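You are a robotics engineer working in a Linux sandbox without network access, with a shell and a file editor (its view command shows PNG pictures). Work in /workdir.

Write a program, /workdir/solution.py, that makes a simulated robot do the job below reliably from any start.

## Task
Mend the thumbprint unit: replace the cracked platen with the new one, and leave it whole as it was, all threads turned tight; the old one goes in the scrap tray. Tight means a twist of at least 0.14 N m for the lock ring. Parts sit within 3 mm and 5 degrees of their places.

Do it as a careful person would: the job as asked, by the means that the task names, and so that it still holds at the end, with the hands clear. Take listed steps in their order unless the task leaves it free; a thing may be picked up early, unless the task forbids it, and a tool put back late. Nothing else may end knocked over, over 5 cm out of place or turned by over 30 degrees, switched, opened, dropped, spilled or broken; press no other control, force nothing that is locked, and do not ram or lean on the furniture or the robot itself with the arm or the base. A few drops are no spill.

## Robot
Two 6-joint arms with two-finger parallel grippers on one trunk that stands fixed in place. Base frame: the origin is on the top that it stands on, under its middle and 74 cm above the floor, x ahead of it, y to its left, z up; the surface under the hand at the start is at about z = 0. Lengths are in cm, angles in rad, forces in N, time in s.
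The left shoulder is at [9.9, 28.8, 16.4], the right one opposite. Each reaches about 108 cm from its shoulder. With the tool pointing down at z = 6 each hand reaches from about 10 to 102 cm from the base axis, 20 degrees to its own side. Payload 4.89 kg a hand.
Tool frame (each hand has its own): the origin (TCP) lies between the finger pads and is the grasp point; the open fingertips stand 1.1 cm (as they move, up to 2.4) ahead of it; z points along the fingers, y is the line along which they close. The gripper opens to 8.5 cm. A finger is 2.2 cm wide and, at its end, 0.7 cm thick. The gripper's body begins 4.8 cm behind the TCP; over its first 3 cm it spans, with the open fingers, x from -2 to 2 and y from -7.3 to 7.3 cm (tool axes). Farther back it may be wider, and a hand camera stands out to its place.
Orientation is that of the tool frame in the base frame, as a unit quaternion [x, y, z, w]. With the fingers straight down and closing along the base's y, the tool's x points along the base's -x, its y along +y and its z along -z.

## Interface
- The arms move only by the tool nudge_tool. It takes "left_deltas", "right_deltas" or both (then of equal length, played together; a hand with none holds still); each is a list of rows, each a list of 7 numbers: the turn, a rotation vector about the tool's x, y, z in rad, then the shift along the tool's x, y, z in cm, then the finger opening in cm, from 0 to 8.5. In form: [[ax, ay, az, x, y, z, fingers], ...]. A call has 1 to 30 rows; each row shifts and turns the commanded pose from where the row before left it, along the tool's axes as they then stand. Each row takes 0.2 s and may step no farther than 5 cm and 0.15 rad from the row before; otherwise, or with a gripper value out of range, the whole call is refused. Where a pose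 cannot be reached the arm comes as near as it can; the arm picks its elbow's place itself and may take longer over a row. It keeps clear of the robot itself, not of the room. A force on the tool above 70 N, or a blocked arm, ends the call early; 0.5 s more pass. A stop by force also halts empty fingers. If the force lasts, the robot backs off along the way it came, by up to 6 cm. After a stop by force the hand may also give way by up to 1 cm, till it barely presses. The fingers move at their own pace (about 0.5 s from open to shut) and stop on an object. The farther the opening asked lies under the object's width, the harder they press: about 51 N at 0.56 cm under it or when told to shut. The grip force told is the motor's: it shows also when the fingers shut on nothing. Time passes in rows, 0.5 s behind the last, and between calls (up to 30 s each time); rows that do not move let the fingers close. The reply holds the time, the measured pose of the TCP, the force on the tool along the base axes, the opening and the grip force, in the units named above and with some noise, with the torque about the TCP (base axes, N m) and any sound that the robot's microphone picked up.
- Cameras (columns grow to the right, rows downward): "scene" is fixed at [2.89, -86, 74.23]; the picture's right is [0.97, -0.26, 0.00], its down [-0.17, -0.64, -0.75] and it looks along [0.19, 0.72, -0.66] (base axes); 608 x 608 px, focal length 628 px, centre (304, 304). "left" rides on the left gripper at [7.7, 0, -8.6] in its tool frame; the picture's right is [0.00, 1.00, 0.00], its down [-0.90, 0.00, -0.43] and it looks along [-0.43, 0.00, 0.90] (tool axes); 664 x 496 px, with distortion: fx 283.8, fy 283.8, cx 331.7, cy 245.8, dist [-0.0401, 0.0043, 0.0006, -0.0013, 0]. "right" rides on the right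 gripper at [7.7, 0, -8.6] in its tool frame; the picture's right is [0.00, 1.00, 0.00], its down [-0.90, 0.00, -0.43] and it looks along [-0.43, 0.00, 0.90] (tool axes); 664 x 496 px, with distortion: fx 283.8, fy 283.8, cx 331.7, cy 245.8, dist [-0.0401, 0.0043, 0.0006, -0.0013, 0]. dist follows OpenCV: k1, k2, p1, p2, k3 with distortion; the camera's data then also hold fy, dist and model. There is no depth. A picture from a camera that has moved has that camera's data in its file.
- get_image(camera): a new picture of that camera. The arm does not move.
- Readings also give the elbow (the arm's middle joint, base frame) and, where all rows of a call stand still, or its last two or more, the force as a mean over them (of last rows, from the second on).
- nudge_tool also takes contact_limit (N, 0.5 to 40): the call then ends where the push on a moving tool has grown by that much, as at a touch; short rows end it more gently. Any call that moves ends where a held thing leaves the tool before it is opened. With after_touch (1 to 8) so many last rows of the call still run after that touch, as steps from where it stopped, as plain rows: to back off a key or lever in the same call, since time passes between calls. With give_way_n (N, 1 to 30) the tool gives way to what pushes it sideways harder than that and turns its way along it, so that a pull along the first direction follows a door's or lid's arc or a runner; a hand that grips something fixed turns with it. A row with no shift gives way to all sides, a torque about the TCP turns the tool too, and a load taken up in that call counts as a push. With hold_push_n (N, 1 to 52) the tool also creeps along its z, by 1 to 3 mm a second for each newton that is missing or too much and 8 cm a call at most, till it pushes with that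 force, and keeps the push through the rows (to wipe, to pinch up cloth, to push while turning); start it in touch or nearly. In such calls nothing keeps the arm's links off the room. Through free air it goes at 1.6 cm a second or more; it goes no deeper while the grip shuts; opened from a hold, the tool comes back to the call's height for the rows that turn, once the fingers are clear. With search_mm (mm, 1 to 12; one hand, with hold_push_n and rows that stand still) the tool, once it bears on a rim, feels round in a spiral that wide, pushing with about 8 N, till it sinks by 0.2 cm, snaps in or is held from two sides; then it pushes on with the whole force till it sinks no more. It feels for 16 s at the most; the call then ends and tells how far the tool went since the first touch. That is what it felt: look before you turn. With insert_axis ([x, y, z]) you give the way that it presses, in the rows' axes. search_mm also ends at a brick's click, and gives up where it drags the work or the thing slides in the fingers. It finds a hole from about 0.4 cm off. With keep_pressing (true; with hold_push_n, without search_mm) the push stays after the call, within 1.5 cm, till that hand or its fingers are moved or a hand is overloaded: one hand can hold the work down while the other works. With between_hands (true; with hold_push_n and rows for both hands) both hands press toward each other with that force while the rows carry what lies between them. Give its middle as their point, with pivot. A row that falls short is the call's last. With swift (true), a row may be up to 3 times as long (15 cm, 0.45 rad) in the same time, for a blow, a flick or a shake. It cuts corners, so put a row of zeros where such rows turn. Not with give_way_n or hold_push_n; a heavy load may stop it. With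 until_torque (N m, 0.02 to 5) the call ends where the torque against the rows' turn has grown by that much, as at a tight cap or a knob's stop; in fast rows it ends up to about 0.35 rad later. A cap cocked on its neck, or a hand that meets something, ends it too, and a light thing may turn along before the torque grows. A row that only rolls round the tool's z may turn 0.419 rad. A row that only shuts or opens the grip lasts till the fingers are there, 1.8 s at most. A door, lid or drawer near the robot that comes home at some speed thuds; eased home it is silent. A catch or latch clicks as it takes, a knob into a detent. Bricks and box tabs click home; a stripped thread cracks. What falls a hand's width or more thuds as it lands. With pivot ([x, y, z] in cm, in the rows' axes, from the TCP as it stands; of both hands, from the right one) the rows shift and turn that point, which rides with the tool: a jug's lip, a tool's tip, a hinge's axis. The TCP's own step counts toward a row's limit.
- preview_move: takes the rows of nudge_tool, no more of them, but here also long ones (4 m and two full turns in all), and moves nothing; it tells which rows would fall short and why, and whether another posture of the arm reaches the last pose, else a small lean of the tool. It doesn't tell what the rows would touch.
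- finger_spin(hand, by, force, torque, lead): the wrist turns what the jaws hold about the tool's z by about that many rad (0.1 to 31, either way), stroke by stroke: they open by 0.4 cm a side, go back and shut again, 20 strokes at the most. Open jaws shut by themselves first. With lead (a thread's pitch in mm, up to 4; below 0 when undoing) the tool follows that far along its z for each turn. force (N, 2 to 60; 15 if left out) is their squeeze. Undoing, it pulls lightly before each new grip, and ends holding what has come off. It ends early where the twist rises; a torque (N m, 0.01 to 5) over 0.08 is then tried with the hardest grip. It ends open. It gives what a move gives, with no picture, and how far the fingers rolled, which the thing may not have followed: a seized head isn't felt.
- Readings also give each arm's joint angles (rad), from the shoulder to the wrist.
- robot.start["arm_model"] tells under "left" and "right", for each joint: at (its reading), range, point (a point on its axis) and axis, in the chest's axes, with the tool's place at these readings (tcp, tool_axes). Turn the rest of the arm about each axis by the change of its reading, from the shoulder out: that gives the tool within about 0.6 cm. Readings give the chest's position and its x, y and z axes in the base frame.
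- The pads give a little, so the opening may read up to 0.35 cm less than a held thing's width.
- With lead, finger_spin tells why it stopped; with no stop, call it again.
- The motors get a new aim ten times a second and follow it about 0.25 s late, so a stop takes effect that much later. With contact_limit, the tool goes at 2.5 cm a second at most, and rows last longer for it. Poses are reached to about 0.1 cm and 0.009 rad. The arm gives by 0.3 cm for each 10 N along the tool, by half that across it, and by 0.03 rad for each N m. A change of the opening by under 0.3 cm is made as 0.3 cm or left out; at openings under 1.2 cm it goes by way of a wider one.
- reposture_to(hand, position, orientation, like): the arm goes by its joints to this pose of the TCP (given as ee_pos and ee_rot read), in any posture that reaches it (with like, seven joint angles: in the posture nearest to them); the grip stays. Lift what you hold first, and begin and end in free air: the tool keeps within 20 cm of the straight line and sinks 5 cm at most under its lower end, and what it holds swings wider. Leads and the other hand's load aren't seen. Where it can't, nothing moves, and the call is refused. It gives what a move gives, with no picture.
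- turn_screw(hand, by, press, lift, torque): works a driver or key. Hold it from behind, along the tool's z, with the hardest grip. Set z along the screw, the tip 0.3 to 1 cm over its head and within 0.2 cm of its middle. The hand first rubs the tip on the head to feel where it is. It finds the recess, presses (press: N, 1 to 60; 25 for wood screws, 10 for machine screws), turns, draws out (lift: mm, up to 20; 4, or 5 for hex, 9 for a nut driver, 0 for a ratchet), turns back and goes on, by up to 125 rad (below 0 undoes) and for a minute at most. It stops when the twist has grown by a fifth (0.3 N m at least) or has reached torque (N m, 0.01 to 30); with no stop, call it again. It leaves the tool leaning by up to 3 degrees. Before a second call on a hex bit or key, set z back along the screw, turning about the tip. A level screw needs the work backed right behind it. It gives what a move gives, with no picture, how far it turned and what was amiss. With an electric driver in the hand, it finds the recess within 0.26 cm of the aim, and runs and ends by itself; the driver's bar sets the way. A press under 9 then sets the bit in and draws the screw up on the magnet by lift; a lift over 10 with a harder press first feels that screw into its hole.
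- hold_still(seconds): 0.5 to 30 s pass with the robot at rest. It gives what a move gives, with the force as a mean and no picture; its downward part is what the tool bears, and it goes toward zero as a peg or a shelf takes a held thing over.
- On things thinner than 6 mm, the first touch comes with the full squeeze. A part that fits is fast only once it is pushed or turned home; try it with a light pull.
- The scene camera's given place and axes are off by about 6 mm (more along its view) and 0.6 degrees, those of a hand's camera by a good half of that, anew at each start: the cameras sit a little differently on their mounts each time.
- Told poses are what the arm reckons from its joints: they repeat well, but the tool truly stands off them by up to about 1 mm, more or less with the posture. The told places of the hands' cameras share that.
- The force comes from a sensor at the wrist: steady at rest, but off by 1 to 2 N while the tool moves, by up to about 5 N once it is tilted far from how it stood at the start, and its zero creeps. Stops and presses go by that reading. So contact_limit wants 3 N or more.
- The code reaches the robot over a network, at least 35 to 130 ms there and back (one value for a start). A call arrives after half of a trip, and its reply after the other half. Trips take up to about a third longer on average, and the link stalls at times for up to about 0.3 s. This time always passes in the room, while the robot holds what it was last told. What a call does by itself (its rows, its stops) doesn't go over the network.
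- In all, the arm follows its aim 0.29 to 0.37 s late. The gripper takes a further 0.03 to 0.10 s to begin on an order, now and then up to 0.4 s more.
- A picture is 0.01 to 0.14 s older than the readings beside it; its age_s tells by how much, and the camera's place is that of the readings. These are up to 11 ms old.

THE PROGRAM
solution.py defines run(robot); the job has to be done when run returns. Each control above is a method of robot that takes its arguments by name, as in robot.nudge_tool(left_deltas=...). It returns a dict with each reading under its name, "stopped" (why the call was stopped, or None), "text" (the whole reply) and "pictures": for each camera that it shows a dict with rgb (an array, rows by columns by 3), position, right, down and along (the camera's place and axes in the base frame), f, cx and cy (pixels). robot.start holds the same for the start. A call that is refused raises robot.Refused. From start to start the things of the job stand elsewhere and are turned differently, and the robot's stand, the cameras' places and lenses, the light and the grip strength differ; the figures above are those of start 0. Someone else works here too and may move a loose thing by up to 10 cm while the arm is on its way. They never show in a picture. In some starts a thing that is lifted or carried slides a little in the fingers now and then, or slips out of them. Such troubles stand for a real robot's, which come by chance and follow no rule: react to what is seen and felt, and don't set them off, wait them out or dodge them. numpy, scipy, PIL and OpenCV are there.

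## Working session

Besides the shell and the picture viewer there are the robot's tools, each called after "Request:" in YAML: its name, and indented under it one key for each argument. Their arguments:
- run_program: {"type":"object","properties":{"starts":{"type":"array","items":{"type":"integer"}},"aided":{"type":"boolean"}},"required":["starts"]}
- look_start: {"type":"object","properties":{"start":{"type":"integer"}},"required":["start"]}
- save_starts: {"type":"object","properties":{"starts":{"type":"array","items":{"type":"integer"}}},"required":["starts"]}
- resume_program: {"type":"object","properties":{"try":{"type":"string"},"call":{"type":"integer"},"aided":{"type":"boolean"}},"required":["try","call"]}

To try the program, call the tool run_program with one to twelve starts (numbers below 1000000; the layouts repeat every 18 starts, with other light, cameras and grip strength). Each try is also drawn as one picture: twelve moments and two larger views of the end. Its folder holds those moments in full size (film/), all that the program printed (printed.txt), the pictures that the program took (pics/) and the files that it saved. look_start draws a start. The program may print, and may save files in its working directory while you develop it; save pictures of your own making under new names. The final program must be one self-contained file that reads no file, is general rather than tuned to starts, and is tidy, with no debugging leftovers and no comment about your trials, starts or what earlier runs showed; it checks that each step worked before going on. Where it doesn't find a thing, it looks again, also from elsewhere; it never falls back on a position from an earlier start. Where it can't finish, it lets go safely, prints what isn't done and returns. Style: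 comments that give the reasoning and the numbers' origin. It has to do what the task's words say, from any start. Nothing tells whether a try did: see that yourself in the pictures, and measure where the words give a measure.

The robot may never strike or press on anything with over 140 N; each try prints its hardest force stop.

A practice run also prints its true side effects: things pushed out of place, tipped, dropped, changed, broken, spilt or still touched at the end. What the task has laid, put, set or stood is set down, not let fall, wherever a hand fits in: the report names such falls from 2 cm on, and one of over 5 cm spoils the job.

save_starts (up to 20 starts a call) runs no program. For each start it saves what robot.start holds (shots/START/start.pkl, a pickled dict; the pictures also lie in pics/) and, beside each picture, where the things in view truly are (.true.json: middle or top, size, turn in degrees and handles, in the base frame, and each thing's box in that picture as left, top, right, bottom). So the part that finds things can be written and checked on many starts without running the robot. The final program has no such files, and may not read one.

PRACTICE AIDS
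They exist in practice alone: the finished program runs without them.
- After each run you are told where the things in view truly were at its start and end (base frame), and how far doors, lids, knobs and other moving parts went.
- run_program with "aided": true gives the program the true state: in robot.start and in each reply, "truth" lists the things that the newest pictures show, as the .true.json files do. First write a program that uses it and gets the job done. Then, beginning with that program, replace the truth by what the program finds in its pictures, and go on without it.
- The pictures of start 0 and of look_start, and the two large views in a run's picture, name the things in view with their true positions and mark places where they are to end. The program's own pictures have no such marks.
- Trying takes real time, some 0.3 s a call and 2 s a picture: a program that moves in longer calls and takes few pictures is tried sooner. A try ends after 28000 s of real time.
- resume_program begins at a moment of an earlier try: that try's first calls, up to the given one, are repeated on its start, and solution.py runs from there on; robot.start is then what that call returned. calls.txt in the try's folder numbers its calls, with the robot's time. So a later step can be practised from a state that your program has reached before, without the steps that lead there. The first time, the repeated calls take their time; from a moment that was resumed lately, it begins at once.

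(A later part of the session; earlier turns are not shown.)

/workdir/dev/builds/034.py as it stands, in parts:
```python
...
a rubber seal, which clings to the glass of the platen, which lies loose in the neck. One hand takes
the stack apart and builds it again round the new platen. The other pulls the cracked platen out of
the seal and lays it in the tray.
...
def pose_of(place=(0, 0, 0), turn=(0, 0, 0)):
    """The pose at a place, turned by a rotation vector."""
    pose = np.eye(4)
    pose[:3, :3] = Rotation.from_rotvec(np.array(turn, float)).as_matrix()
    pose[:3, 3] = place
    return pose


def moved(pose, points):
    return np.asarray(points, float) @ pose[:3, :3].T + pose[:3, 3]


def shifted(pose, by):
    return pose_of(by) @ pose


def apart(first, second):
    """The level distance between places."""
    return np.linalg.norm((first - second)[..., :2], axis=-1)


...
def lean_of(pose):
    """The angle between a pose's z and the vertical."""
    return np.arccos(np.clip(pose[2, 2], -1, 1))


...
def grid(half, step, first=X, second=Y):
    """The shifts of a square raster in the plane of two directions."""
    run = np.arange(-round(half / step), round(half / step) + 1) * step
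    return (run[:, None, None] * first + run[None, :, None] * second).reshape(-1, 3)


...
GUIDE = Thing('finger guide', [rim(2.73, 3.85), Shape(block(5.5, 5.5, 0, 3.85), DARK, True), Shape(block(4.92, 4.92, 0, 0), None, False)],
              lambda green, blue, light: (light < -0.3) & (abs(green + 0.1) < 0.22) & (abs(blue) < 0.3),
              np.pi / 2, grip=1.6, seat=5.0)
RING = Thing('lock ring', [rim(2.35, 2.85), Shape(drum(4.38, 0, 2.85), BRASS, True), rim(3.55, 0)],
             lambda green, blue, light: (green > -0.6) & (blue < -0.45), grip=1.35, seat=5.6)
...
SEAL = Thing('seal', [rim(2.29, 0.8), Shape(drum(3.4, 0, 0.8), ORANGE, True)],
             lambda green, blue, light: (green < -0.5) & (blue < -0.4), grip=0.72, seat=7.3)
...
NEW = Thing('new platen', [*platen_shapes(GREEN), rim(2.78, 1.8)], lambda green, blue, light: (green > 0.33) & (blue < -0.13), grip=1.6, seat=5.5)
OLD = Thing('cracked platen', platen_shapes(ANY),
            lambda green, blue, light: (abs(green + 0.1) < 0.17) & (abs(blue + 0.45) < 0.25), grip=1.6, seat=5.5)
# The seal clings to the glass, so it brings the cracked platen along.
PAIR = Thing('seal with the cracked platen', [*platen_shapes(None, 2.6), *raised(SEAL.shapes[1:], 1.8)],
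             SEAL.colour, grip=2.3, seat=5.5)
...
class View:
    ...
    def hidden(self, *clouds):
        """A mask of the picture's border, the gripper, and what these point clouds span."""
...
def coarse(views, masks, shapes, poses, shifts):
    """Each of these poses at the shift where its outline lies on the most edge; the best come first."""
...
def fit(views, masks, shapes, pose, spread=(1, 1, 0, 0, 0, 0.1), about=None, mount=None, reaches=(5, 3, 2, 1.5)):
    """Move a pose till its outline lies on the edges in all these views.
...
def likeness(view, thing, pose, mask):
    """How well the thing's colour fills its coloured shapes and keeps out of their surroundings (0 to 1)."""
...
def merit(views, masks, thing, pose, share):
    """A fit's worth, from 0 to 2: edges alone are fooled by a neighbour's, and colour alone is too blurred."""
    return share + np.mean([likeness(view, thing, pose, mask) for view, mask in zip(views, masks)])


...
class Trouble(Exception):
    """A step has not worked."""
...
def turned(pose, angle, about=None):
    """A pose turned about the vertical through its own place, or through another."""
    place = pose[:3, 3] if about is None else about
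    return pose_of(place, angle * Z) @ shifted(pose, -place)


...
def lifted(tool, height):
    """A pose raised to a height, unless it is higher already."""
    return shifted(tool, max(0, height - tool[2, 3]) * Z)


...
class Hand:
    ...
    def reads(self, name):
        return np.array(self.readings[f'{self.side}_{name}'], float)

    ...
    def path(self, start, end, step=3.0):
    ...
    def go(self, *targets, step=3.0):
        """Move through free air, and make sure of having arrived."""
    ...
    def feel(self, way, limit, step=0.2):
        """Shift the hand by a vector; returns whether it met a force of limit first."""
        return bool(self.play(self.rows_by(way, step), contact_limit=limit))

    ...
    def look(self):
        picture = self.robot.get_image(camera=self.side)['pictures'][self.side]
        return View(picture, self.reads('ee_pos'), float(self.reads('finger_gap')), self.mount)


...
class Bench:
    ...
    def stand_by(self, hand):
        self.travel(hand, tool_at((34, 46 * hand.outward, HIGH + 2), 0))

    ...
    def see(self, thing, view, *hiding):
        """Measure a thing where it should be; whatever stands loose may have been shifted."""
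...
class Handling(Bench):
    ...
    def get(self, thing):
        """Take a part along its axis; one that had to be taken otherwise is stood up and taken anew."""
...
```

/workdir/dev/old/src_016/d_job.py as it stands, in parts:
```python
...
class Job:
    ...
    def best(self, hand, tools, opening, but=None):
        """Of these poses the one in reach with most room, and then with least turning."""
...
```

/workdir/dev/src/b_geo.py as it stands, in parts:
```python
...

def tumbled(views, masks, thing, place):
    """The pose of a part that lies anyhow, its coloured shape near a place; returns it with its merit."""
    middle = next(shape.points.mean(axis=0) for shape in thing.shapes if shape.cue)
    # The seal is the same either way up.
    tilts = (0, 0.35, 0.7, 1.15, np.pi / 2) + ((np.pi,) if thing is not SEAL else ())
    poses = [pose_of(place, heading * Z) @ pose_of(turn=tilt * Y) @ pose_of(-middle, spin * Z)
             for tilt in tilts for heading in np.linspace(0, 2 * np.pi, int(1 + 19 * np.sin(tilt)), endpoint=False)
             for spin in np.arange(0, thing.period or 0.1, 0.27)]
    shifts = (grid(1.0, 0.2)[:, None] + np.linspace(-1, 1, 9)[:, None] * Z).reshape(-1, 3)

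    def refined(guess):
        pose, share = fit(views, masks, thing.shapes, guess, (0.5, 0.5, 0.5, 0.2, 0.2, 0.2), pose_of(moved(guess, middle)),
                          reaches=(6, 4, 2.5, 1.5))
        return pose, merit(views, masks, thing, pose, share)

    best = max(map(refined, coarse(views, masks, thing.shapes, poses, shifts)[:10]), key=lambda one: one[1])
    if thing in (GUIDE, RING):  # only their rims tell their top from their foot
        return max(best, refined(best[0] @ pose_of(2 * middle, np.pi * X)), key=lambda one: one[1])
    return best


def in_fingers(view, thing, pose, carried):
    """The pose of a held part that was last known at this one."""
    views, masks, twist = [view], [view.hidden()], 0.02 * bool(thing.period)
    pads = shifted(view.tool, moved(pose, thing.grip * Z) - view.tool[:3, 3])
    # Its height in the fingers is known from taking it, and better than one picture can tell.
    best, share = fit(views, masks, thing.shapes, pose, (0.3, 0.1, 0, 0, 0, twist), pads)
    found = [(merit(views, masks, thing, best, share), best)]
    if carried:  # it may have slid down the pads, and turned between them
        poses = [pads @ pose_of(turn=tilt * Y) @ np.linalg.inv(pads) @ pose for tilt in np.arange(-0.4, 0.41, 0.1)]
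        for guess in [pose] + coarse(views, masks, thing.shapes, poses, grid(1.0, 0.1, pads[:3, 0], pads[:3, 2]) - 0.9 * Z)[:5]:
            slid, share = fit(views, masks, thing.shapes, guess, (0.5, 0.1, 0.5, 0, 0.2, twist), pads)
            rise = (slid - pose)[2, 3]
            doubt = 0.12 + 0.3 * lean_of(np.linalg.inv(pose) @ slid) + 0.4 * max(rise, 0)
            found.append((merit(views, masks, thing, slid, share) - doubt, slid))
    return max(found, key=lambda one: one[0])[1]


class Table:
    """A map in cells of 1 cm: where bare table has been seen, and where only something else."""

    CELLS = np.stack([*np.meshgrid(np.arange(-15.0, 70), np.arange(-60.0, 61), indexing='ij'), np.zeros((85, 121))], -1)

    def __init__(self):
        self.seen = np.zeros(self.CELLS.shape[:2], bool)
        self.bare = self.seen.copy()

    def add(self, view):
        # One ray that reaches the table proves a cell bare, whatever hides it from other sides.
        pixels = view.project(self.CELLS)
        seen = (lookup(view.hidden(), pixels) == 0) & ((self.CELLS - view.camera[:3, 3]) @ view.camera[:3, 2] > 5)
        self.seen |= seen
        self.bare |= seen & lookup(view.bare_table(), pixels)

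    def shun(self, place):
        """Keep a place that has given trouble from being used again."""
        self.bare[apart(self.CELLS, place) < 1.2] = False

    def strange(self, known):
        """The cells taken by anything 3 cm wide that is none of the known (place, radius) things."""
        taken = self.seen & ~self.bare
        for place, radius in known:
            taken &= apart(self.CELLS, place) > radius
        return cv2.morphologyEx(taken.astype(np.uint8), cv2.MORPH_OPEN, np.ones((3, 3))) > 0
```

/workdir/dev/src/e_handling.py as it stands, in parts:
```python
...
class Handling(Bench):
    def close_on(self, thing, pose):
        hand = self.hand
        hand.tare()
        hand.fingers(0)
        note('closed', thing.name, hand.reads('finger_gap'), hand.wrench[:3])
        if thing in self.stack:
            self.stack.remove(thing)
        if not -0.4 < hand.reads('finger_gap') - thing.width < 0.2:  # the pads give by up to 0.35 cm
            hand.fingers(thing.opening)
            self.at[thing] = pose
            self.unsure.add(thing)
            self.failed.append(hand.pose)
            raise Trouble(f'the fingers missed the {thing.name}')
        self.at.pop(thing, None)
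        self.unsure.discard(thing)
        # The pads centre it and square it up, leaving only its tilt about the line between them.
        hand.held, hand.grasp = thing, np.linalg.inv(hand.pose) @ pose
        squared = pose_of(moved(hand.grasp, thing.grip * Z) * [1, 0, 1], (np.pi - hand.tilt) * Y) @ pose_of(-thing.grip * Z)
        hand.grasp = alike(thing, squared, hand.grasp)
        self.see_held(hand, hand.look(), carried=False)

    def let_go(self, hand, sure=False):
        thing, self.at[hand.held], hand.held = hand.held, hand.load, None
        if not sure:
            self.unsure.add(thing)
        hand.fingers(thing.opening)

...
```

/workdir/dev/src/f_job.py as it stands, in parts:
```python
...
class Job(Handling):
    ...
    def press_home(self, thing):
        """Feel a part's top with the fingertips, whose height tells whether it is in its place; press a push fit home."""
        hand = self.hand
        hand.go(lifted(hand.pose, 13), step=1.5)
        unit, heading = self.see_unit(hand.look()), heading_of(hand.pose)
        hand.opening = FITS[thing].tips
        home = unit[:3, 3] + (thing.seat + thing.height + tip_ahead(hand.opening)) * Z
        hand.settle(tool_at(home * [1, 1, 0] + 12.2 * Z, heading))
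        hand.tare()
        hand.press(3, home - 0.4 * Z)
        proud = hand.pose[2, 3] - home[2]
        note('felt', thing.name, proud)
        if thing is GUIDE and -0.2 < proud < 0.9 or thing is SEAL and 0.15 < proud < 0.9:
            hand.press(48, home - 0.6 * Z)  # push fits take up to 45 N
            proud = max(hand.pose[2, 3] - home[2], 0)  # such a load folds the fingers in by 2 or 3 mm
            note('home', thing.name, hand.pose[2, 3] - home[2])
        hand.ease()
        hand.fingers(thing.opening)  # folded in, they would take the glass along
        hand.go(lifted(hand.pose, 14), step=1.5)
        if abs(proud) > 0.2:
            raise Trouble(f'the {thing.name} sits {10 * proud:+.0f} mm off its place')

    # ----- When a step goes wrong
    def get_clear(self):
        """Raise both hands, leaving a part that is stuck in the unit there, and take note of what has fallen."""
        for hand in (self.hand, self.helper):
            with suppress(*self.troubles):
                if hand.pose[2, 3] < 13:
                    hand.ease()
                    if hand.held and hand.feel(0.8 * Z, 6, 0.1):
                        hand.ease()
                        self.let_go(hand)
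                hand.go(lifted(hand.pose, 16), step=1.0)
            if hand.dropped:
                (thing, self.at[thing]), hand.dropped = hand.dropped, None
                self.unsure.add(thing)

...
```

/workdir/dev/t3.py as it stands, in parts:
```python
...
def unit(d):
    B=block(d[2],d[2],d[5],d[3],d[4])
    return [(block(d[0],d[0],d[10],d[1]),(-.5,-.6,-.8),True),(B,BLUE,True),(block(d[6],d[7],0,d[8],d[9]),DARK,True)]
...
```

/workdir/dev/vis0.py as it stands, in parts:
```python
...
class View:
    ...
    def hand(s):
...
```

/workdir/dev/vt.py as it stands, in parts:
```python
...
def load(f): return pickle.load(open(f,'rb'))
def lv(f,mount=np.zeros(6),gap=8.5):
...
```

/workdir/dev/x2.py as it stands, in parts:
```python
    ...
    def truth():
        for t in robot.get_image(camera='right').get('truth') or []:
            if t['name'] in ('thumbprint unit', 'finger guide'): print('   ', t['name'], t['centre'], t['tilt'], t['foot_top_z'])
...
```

View /tmp/a.png

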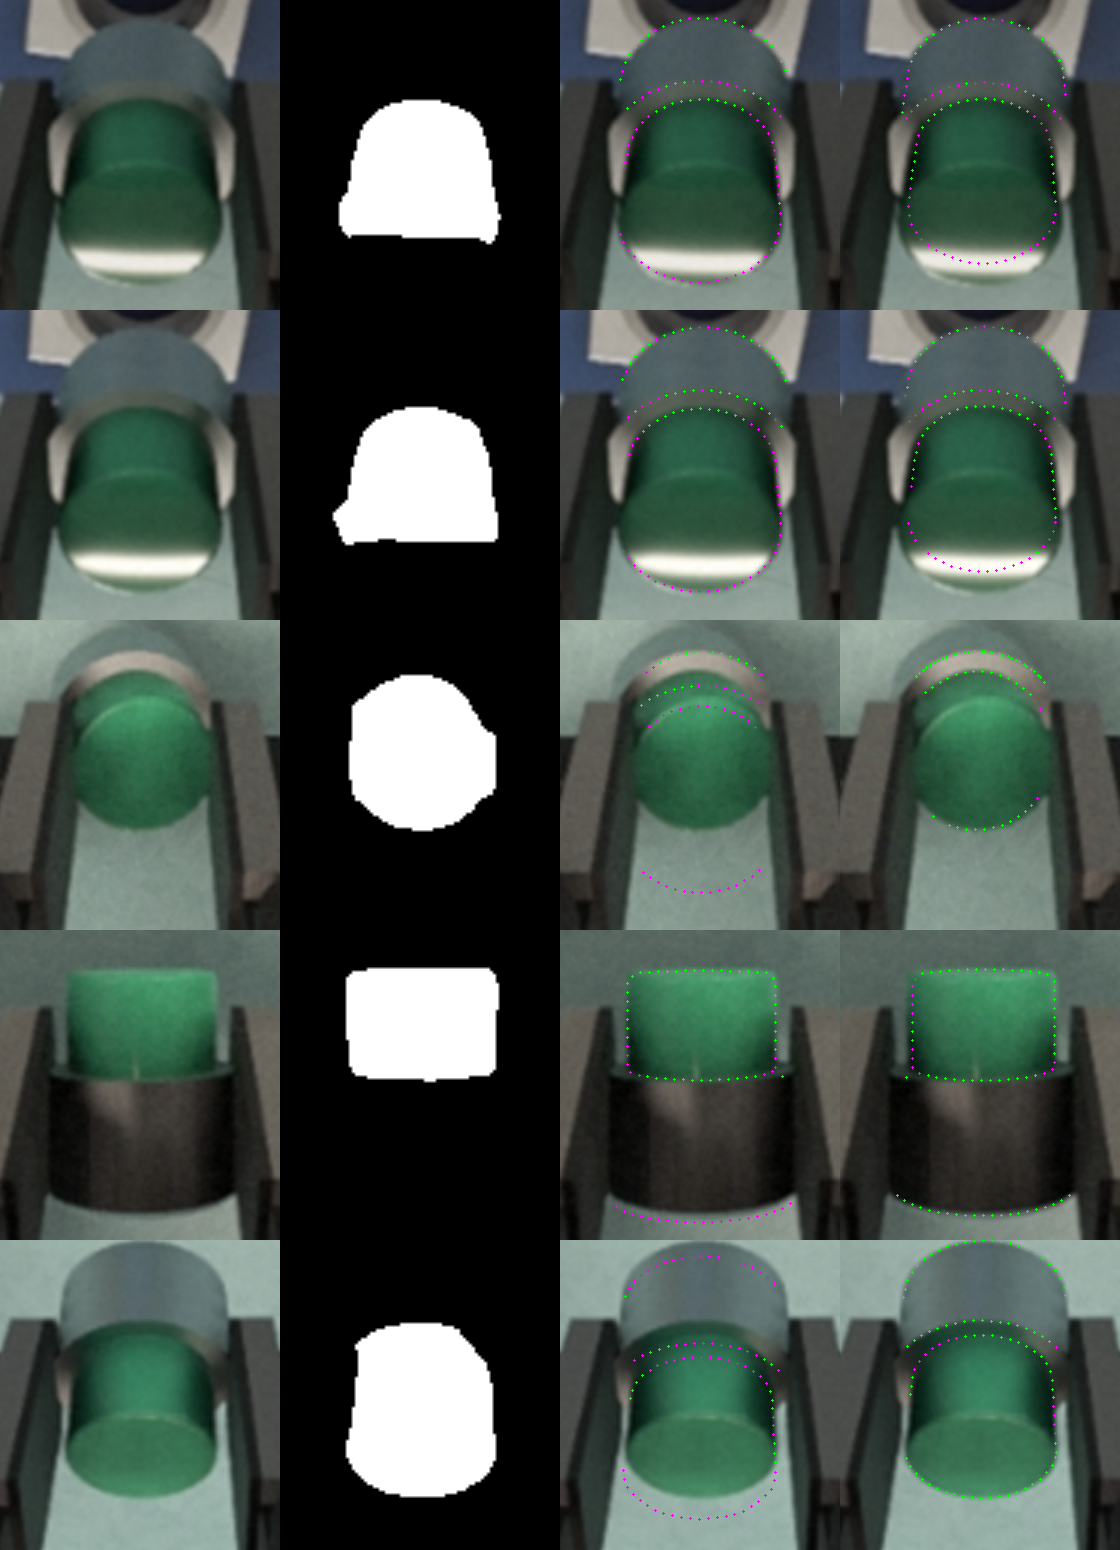

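```bash
cd /workdir && cat > dev/t15.py <<'E'
exec(open('/workdir/dev/vt.py').read())
import sys
names = {t.name: t for t in (GUIDE, RING, SEAL, NEW, OLD, PAIR)}
tn = {GUIDE: 'finger guide', RING: 'lock ring', SEAL: 'platen seal', NEW: 'platen', OLD: 'cracked platen', PAIR: 'cracked platen'}
jobs=pickle.load(open('/tmp/held_jobs.pkl','rb'))
last={}
for f,name,carried,d in jobs:
    p=load(f); th=names[name]; t={x['name']:x for x in p.get('truth') or []}.get(tn[th])
    if not t or 'centre' not in t: continue
    r=p['reply']; h=p['cam']; tool=pose_of(r[h+'_ee_pos'],Rotation.from_quat(r[h+'_ee_rot']).as_rotvec())
    c=moved(np.linalg.inv(tool),t['centre']); key=(f[:-9],name)
    if carried and key in last and np.linalg.norm(c-last[key][0])>0.3:
        dt=c-last[key][0]
        print(f[5:-4],name[:9].ljust(9),'true(tool)',dt.round(1),'gravity(tool)',(-tool[2,:3]).round(1),'tilt',last[key][1],t['tilt'],'gap',last[key][2],r[h+'_finger_gap'],'seen',d)
    last[key]=c,t['tilt'],r[h+'_finger_gap']
E
python3 dev/t15.py | cut -c1-200
```

```text
022_start10/v099 finger gu true(tool) [-0.  -0.1  0.8] gravity(tool) [ 0. -0.  1.] tilt 0 1 gap 5.47 5.47 seen [0.05, -0.01, 0.89]
022_start11/v147 new plate true(tool) [-0.5 -0.2  1.7] gravity(tool) [-0.2 -0.   1. ] tilt 0 7 gap 2.76 2.11 seen [-0.49, -0.07, 0.77]
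022_start2/v055 new plate true(tool) [0.1 0.  0.4] gravity(tool) [0.3 0.  1. ] tilt 0 0 gap 2.77 2.77 seen [0.1, 0.01, 0.27]
027_start11/v086 lock ring true(tool) [ 0.  -0.1  0.4] gravity(tool) [-0. -0.  1.] tilt 0 1 gap 4.33 4.28 seen [0.09, 0.01, 0.35]
027_start15/v043 seal      true(tool) [ 0.1  0.  -0.3] gravity(tool) [ 0. -0.  1.] tilt 0 0 gap 3.31 3.29 seen [0.0, -0.0, -0.36]
027_start17/v058 finger gu true(tool) [0.1 0.  0.7] gravity(tool) [-0.  0.  1.] tilt 0 0 gap 5.48 5.48 seen [0.02, 0.0, 0.72]
027_start2/v026 lock ring true(tool) [0.  0.1 0.6] gravity(tool) [-0. -0.  1.] tilt 0 0 gap 4.33 4.29 seen [0.03, -0.01, 0.56]
027_start5/v015 finger gu true(tool) [-0.  -0.   0.4] gravity(tool) [0. 0. 1.] tilt 0 0 gap 5.47 5.47 seen [-0.01, -0.0, 0.48]
031_start0/v015 finger gu true(tool) [0.1 0.  0.5] gravity(tool) [0. 0. 1.] tilt 0 0 gap 5.49 5.49 seen [0.04, 0.0, 0.5]
032_start101/v061 finger gu true(tool) [0.1 0.  0.6] gravity(tool) [-0. -0.  1.] tilt 0 0 gap 5.48 5.48 seen [-0.05, 0.01, 0.59]
032_start107/v053 seal with true(tool) [ 0.5  0.  -0. ] gravity(tool) [0.4 0.  0.9] tilt 83 2 gap 3.26 3.26 seen [0.48, 0.0, -0.07]
033_start112/v015 finger gu true(tool) [-0.  -0.   0.6] gravity(tool) [ 0. -0.  1.] tilt 0 1 gap 5.49 5.49 seen [-0.01, 0.0, 0.65]
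033_start114/v015 finger gu true(tool) [-0.  -0.   0.5] gravity(tool) [-0.  0.  1.] tilt 0 0 gap 5.47 5.47 seen [0.02, -0.0, 0.56]
033_start114/v052 seal with true(tool) [11.6 -0.1 11.3] gravity(tool) [0.7 0.  0.7] tilt 180 180 gap 3.36 3.36 seen [-0.0, -0.01, -0.0]
033_start120/v045 seal with true(tool) [-4.  16.2 16.8] gravity(tool) [0.7 0.  0.7] tilt 90 90 gap 3.38 3.38 seen [-0.39, -0.01, 0.8]
034_start125/v057 seal with true(tool) [0.2 0.  0.5] gravity(tool) [ 0.7 -0.   0.7] tilt 141 140 gap 3.31 3.28 seen [0.08, 0.02, 1.27]
034_start128/v048 lock ring true(tool) [ 0.3 -0.   0.5] gravity(tool) [-0.8 -0.   0.6] tilt 90 1 gap 4.33 4.28 seen [0.06, 0.02, 0.5]
034_start128/v116 finger gu true(tool) [ 0.  -0.1  0.3] gravity(tool) [ 0. -0.  1.] tilt 0 0 gap 5.47 5.47 seen [-0.0, 0.0, 0.44]
034_start134/v015 finger gu true(tool) [ 0.1 -0.1  0.6] gravity(tool) [0. 0. 1.] tilt 0 0 gap 5.47 5.47 seen [-0.03, 0.01, 0.58]
```

```bash
cd /workdir && cat > dev/t16.py <<'E'
"""in_fingers under made-up slides: the prior is raised along the fingers by a known amount"""
exec(open('/workdir/dev/vt.py').read())
import sys, time
cv2.setNumThreads(1)
names = {t.name: t for t in (GUIDE, RING, SEAL, NEW, OLD, PAIR)}
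tn = {GUIDE: 'finger guide', RING: 'lock ring', SEAL: 'platen seal', NEW: 'platen', OLD: 'cracked platen', PAIR: 'cracked platen'}
old = in_fingers
def new(view, thing, pose, carried):
    views, masks, twist = [view], [view.hidden()], 0.02 * bool(thing.period)
    pads = shifted(view.tool, moved(pose, thing.grip * Z) - view.tool[:3, 3])
    refit = partial(fit, views, masks, thing.shapes, about=pads)
    found = [refit(pose, (0.3, 0.1, 0, 0, 0, twist))]
    along = np.arange(-0.3, 2, 0.05)[:, None] * pads[:3, 2]
    found.append(refit(coarse(views, masks, thing.shapes, [pose], along)[0], (0, 0.1, 0.5, 0, 0, twist)))
    poses = [pads @ pose_of(turn=tilt * Y) @ np.linalg.inv(pads) @ pose for tilt in np.arange(-0.4, 0.41, 0.1)]
    found += [refit(guess, (0.5, 0.1, 0.5, 0, 0.2, twist)) for guess in
              coarse(views, masks, thing.shapes, poses, grid(1.0, 0.1, pads[:3, 0], pads[:3, 2]) - 0.9 * Z)[:4]]
    return [(merit(views, masks, thing, *one), np.linalg.inv(view.tool) @ one[0]) for one in found]
jobs=[j for j in pickle.load(open('/tmp/held_jobs.pkl','rb')) if j[2]]
out=[]; t0=time.time()
for f,name,carried,d in jobs[int(sys.argv[1])::2]:
    v=lv(f,None); th=names[name]; t=v.truth.get(tn[th])
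    if not t or 'centre' not in t: continue
    pose=v.tool@v.p['grasp']; err=np.array(t['centre'])-moved(pose,(OLD if th is PAIR else th).middle)
    real = np.linalg.norm(err)>0.33
    for slide in ([0] if real else [0, (0.3,0.5,0.8)[len(out)%3]]):
        prior=shifted(pose,-slide*v.tool[:3,2])
        o=np.linalg.inv(v.tool)@old(v,th,prior,True)
        out.append(dict(f=f,name=name,slide=slide,real=real,err=err@v.tool[:3,:3],tool=v.tool,grasp=v.p['grasp'],prior=np.linalg.inv(v.tool)@prior,old=o,new=new(v,th,prior,True)))
pickle.dump(out,open(f'/tmp/t16_{sys.argv[1]}.pkl','wb')); print(len(out),time.time()-t0)
E
export OMP_NUM_THREADS=1 OPENBLAS_NUM_THREADS=1; (python3 dev/t16.py 0 & python3 dev/t16.py 1; wait)
```

```text
1001 374.18764209747314
1005 378.2570297718048
```

```bash
cd /workdir && cat > dev/t17.py <<'E'
exec(open('/workdir/dev/vt.py').read())
names = {t.name: t for t in (GUIDE, RING, SEAL, NEW, OLD, PAIR)}
R=load('/tmp/t16_0.pkl')+load('/tmp/t16_1.pkl')
R=[r for r in R if not r['real'] and '034_start132' not in r['f'] and '034_start125' not in r['f'] and not ('034_start124' in r['f'] and r['f'][-7:-4] in ('047','061'))]
def pick(r,base,side,lean,rise):
    th=names[r['name']]; best=None
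    for k,(m,g) in enumerate(r['new']):
        sh=moved(g,th.grip*Z)-moved(r['prior'],th.grip*Z); down=-r['tool'][2,:3]
        aside=min(np.linalg.norm(np.cross(sh,w)) for w in (Z,down))
        d=base*(k>0)+side*aside+lean*lean_of(np.linalg.inv(r['prior'])@g)+rise*max(-sh@down,0)
        if best is None or m-d>best[0]: best=m-d,g
    return best[1]
def report(tag,fn,show=False):
    s=''
    for slid in (False,True):
        for name in ('new platen','seal','lock ring','finger guide','seal with the cracked platen'):
            rs=[r for r in R if r['name']==name and bool(r['slide'])==slid]
            e=np.array([(fn(r)-r['grasp'])[:3,3] for r in rs])
            bad=(abs(e[:,0])>0.15)|(abs(e[:,2])>0.28)
            s+=f" {name[:4]} {bad.sum():3d}/{(e[:,2]>0.28).sum():2d}"
            if show and not slid:
                for r,x,b in zip(rs,e,bad):
                    if b: print(r['f'],name,x.round(2),r['err'].round(1))
        s+=' |'
    print(tag,s)
print(len(R)); report('old'.ljust(24),lambda r:r['old'])
for base in (0.04,0.08,0.12):
    for side in (0.3,0.6,1.0,1.5):
        report(f'{base} {side}'.ljust(24),lambda r:pick(r,base,side,0.3,0.4))
report('',lambda r:pick(r,0.08,1.0,0.3,0.4),True)
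E
python3 dev/t17.py
```

```text
1962
old                       new    3/ 3 seal   0/ 0 lock   8/ 0 fing   2/ 2 seal   0/ 0 | new   55/12 seal   8/ 0 lock  13/ 1 fing   2/ 2 seal  10/ 0 |
0.04 0.3                  new    2/ 2 seal   0/ 0 lock   8/ 0 fing   2/ 2 seal   0/ 0 | new    7/ 6 seal   2/ 0 lock  11/ 0 fing   2/ 2 seal   0/ 0 |
0.04 0.6                  new    1/ 1 seal   0/ 0 lock   8/ 0 fing   2/ 2 seal   0/ 0 | new    4/ 4 seal   1/ 0 lock  11/ 0 fing   2/ 2 seal   0/ 0 |
0.04 1.0                  new    2/ 2 seal   0/ 0 lock   8/ 0 fing   2/ 2 seal   0/ 0 | new    3/ 3 seal   1/ 0 lock   8/ 0 fing   2/ 2 seal   0/ 0 |
0.04 1.5                  new    2/ 2 seal   0/ 0 lock   7/ 0 fing   2/ 2 seal   0/ 0 | new    3/ 3 seal   0/ 0 lock   8/ 0 fing   2/ 2 seal   0/ 0 |
0.08 0.3                  new    1/ 1 seal   0/ 0 lock   8/ 0 fing   2/ 2 seal   0/ 0 | new   14/ 6 seal   2/ 0 lock  11/ 0 fing   2/ 2 seal   3/ 0 |
0.08 0.6                  new    1/ 1 seal   0/ 0 lock   8/ 0 fing   2/ 2 seal   0/ 0 | new    5/ 4 seal   2/ 0 lock  11/ 0 fing   2/ 2 seal   0/ 0 |
0.08 1.0                  new    2/ 2 seal   0/ 0 lock   7/ 0 fing   2/ 2 seal   0/ 0 | new    3/ 3 seal   1/ 0 lock   8/ 0 fing   2/ 2 seal   0/ 0 |
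0.08 1.5                  new    2/ 2 seal   0/ 0 lock   7/ 0 fing   2/ 2 seal   0/ 0 | new    3/ 3 seal   0/ 0 lock   8/ 0 fing   2/ 2 seal   0/ 0 |
0.12 0.3                  new    1/ 1 seal   0/ 0 lock   8/ 0 fing   2/ 2 seal   0/ 0 | new   22/ 6 seal   3/ 0 lock  11/ 0 fing   2/ 2 seal   5/ 0 |
0.12 0.6                  new    1/ 1 seal   0/ 0 lock   8/ 0 fing   2/ 2 seal   0/ 0 | new   16/ 4 seal   2/ 0 lock  11/ 0 fing   2/ 2 seal   3/ 0 |
0.12 1.0                  new    2/ 2 seal   0/ 0 lock   7/ 0 fing   2/ 2 seal   0/ 0 | new    5/ 3 seal   2/ 0 lock   8/ 0 fing   2/ 2 seal   1/ 0 |
0.12 1.5                  new    2/ 2 seal   0/ 0 lock   7/ 0 fing   2/ 2 seal   0/ 0 | new    3/ 3 seal   0/ 0 lock   8/ 0 fing   2/ 2 seal   0/ 0 |
runs/033_start123/v115.pkl new platen [0.   0.   0.33] [ 0.  -0.   0.3]
runs/027_start11/v062.pkl new platen [-0.31  0.02  0.49] [-0.   0.1  0.1]
runs/027_start11/v039.pkl lock ring [ 0.13  0.02 -0.38] [-0.   0.  -0.3]
runs/034_start124/v081.pkl lock ring [-0.16  0.    0.15] [-0.1  0.   0.2]
runs/034_start124/v097.pkl lock ring [-0.17 -0.02 -0.06] [-0. -0. -0.]
runs/034_start124/v127.pkl lock ring [-0.29  0.    0.21] [-0.   0.   0.3]
runs/034_start124/v185.pkl lock ring [-0.24  0.01 -0.04] [0.1 0.  0. ]
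runs/034_start128/v037.pkl lock ring [-0.22  0.02  0.21] [-0.1 -0.   0.1]
runs/034_start124/v156.pkl lock ring [-0.2  -0.01 -0.  ] [-0.1 -0.   0.1]
runs/031_start4/v095.pkl finger guide [0.  0.  0.3] [-0.1  0.   0.3]
runs/027_start12/v058.pkl finger guide [ 0.   -0.    0.34] [0.  0.  0.3]
  new    2/ 2 seal   0/ 0 lock   7/ 0 fing   2/ 2 seal   0/ 0 | new    3/ 3 seal   1/ 0 lock   8/ 0 fing   2/ 2 seal   0/ 0 |
```

```bash
cd /workdir && cat > dev/t18.py <<'E'
exec(open('/workdir/dev/vt.py').read())
import glob,re
names = {t.name: t for t in (GUIDE, RING, SEAL, NEW, OLD, PAIR)}
res={}
for f in sorted(glob.glob('runs/0[2-9]*_start*/log.txt')):
    n=None
    for l in open(f):
        m=re.search(r' v(\d{3}) ', l)
        if m: n=int(m[1])
        m=re.search(r' see unit \[([^\]]*)\] (-?[\d.]+)', l)
        if m: unit=pose_of([*map(float,m[1].split()),0],np.radians(float(m[2]))*Z)
        m=re.search(r' felt ([a-z ]+) (-?[\d.]+)', l)
        if m and os.path.exists(p:=f'{f[:-8]}/v{n:03d}.pkl'):
            v=lv(p,None); th=names[m[1]]; mask=v.hidden(); pose=shifted(unit,th.seat*Z)
            q,s=fit([v],[mask],th.shapes,pose,(0.1,0.1,0,0,0,0))
            res.setdefault(th.name,[]).append((round(likeness(v,th,pose,mask),2),round(s,2),round(apart(q[:3,3],pose[:3,3]),2),float(m[2]),p[5:-4]))
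for k,r in res.items():
    r.sort(); print(k,len(r),'median',np.median([x[:3] for x in r],axis=0))
    for x in r[:7]: print('   ',*x)
E
python3 dev/t18.py
```

```text
new platen 54 median [0.9  0.8  0.04]
    0.17 0.25 0.15 -0.14 034_start124/v062
    0.39 0.27 0.02 0.67 034_start124/v048
    0.76 0.86 0.06 0.04 031_start10/v037
    0.78 0.84 0.04 0.03 027_start11/v078
    0.79 0.78 0.03 0.11 033_start118/v285
    0.83 0.83 0.04 -0.01 034_start135/v068
    0.83 0.88 0.09 0.05 033_start119/v549
seal 52 median [0.37 0.83 0.07]
    0.0 0.21 0.12 0.31 034_start124/v067
    0.32 0.81 0.04 0.02 032_start101/v045
    0.32 0.83 0.11 -0.03 031_start3/v042
    0.33 0.83 0.09 -0.08 032_start103/v043
    0.35 0.83 0.1 -0.0 033_start117/v046
    0.35 0.83 0.11 0.01 033_start123/v122
    0.35 0.83 0.12 -0.03 027_start13/v043
lock ring 49 median [0.62 0.66 0.03]
    0.55 0.59 0.01 -0.13 032_start103/v056
    0.57 0.68 0.04 -0.11 034_start126/v066
    0.57 0.8 0.05 -0.02 032_start101/v058
    0.58 0.54 0.05 -0.09 034_start130/v066
    0.58 0.66 0.04 -0.04 027_start7/v066
    0.58 0.67 0.03 -0.06 032_start108/v056
    0.59 0.49 0.01 -0.09 027_start13/v056
finger guide 48 median [0.71  0.945 0.06 ]
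    0.61 0.97 0.04 0.03 032_start103/v061
    0.62 0.88 0.08 0.12 034_start127/v084
    0.62 0.9 0.11 0.02 032_start106/v061
    0.62 0.97 0.1 0.14 027_start5/v129
    0.62 0.98 0.09 0.08 032_start111/v061
    0.63 0.92 0.08 0.08 034_start130/v071
    0.63 0.99 0.1 0.12 032_start108/v061
```

```bash
cd /workdir && cp -r dev/src dev/old/src_034 && python3 - <<'E'
import re
def sub(f,a,b):
    s=open(f).read(); assert s.count(a)==1,(f,a,s.count(a)); open(f,'w').write(s.replace(a,b))
g='dev/src/b_geo.py'
s=open(g).read()
i=s.index('def tumbled('); j=s.index('class Table:')
s=s[:i]+'''def tumbled(views, masks, thing, place):
    """The pose of a part that lies anyhow, its coloured shape near a place; returns it with its merit."""
    middle = next(shape.points.mean(axis=0) for shape in thing.shapes if shape.cue)
    tilts = np.linspace(0, np.pi, 9)[:5 if thing is SEAL else None]  # the seal is the same either way up
    poses = [pose_of(place, heading * Z) @ pose_of(turn=tilt * Y) @ pose_of(-middle, spin * Z)
             for tilt in tilts for heading in np.linspace(0, 2 * np.pi, int(1 + 19 * np.sin(tilt)), endpoint=False)
             for spin in np.arange(0, thing.period or 0.1, 0.27)]
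    shifts = (grid(1.0, 0.2)[:, None] + np.linspace(-1, 1, 9)[:, None] * Z).reshape(-1, 3)

    def refined(guess):
        pose, share = fit(views, masks, thing.shapes, guess, (0.5, 0.5, 0.5, 0.2, 0.2, 0.2), pose_of(moved(guess, middle)),
                          reaches=(6, 4, 2.5, 1.5))
        sunk = max(0, -0.3 - moved(pose, thing.points)[:, 2].min())  # nothing lies in the table
        return pose, merit(views, masks, thing, pose, share) - 0.5 * sunk

    best = max(map(refined, coarse(views, masks, thing.shapes, poses, shifts)[:10]), key=lambda one: one[1])
    if thing is SEAL:
        return best
    # The coloured shape, which leads the search, looks much the same from either end.
    return max(best, refined(best[0] @ pose_of(2 * middle, np.pi * X)), key=lambda one: one[1])


def in_fingers(view, thing, pose, carried):
    """The pose of a held part that was last known at this one.

    One picture hardly tells a shift along its line of sight. But a part that has just been taken is at
    a known height in the fingers, and one that has been carried can only have slid down, or turned.
    """
    views, masks, twist = [view], [view.hidden()], 0.02 * bool(thing.period)
    pads = shifted(view.tool, moved(pose, thing.grip * Z) - view.tool[:3, 3])
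    refit = partial(fit, views, masks, thing.shapes, about=pads)
    stayed = refit(pose, (0.3, 0.1, 0, 0, 0, twist))
    if not carried:
        return stayed[0]
    along = np.arange(-0.3, 2, 0.05)[:, None] * pads[:3, 2]
    found = [stayed, refit(coarse(views, masks, thing.shapes, [pose], along)[0], (0, 0.1, 0.5, 0, 0, twist))]
    poses = [pads @ pose_of(turn=tilt * Y) @ np.linalg.inv(pads) @ pose for tilt in np.arange(-0.4, 0.41, 0.1)]
    for guess in coarse(views, masks, thing.shapes, poses, grid(1.0, 0.1, pads[:3, 0], pads[:3, 2]) - 0.9 * Z)[:4]:
        found.append(refit(guess, (0.5, 0.1, 0.5, 0, 0.2, twist)))

    def worth(one):
        shift = moved(one[0], thing.grip * Z) - pads[:3, 3]
        aside = min(np.linalg.norm(np.cross(shift, down)) for down in (Z, pads[:3, 2]))
        doubt = 0.05 * (one is not stayed) + aside + 0.4 * max(shift[2], 0) + 0.3 * lean_of(np.linalg.inv(pose) @ one[0])
        return merit(views, masks, thing, *one) - doubt

    return max(found, key=worth)[0]


'''+s[j:]
open(g,'w').write(s)

e='dev/src/e_handling.py'
sub(e,"if not -0.4 < hand.reads('finger_gap') - thing.width < 0.2:  # the pads give by up to 0.35 cm",
      "# The pads give by up to 0.35 cm; the tray's wall, pinched along with a part, would add 0.25.\n        if not -0.4 < hand.reads('finger_gap') - thing.width < 0.12:")
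f='dev/src/f_job.py'
sub(f,'''        hand.go(lifted(hand.pose, 14), step=1.5)
        if abs(proud) > 0.2:
            raise Trouble(f'the {thing.name} sits {10 * proud:+.0f} mm off its place')
''','''        hand.go(lifted(hand.pose, 13), step=1.5)
        if abs(proud) > 0.2:
            raise Trouble(f'the {thing.name} sits {10 * proud:+.0f} mm off its place')
        # The height alone could be that of a part that lies askew.
        self.at[thing] = shifted(unit, thing.seat * Z)
        if apart(self.see(thing, hand.look())[:3, 3], unit[:3, 3]) > 0.4:
            raise Trouble(f'the {thing.name} lies beside its place')
''')
sub(f,'''            with suppress(*self.troubles):
                self.stand_by(hand)
''','''            with suppress(*self.troubles):
                if hand.held and hand.feel(-(hand.lowest + 1) * Z, 4):  # with no free spot in reach, wherever it comes to rest
                    self.let_go(hand)
                self.stand_by(hand)
''')
E
grep -n "closed" runs/03[1-4]_start*/log.txt | sed 's/.*closed //; s/ \[.*//' | awk '{g=$NF; $NF=""; if(!($0 in mn)||g<mn[$0])mn[$0]=g; if(g>mx[$0]){mx2[$0]=mx[$0];mx[$0]=g} else if(g>mx2[$0])mx2[$0]=g; n[$0]++} END{for(k in n)print k,n[k],mn[k],mx2[k],mx[k]}'
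```

```text
new platen  58 2.75 2.81 2.82
finger guide  99 5.47 5.49 5.49
lock ring  429 4.27 4.42 4.42
cracked platen  7 2.75 3.08 3.12
seal with the cracked platen  52 0.0 3.41 3.59
seal  53 3.26 3.41 3.41
```

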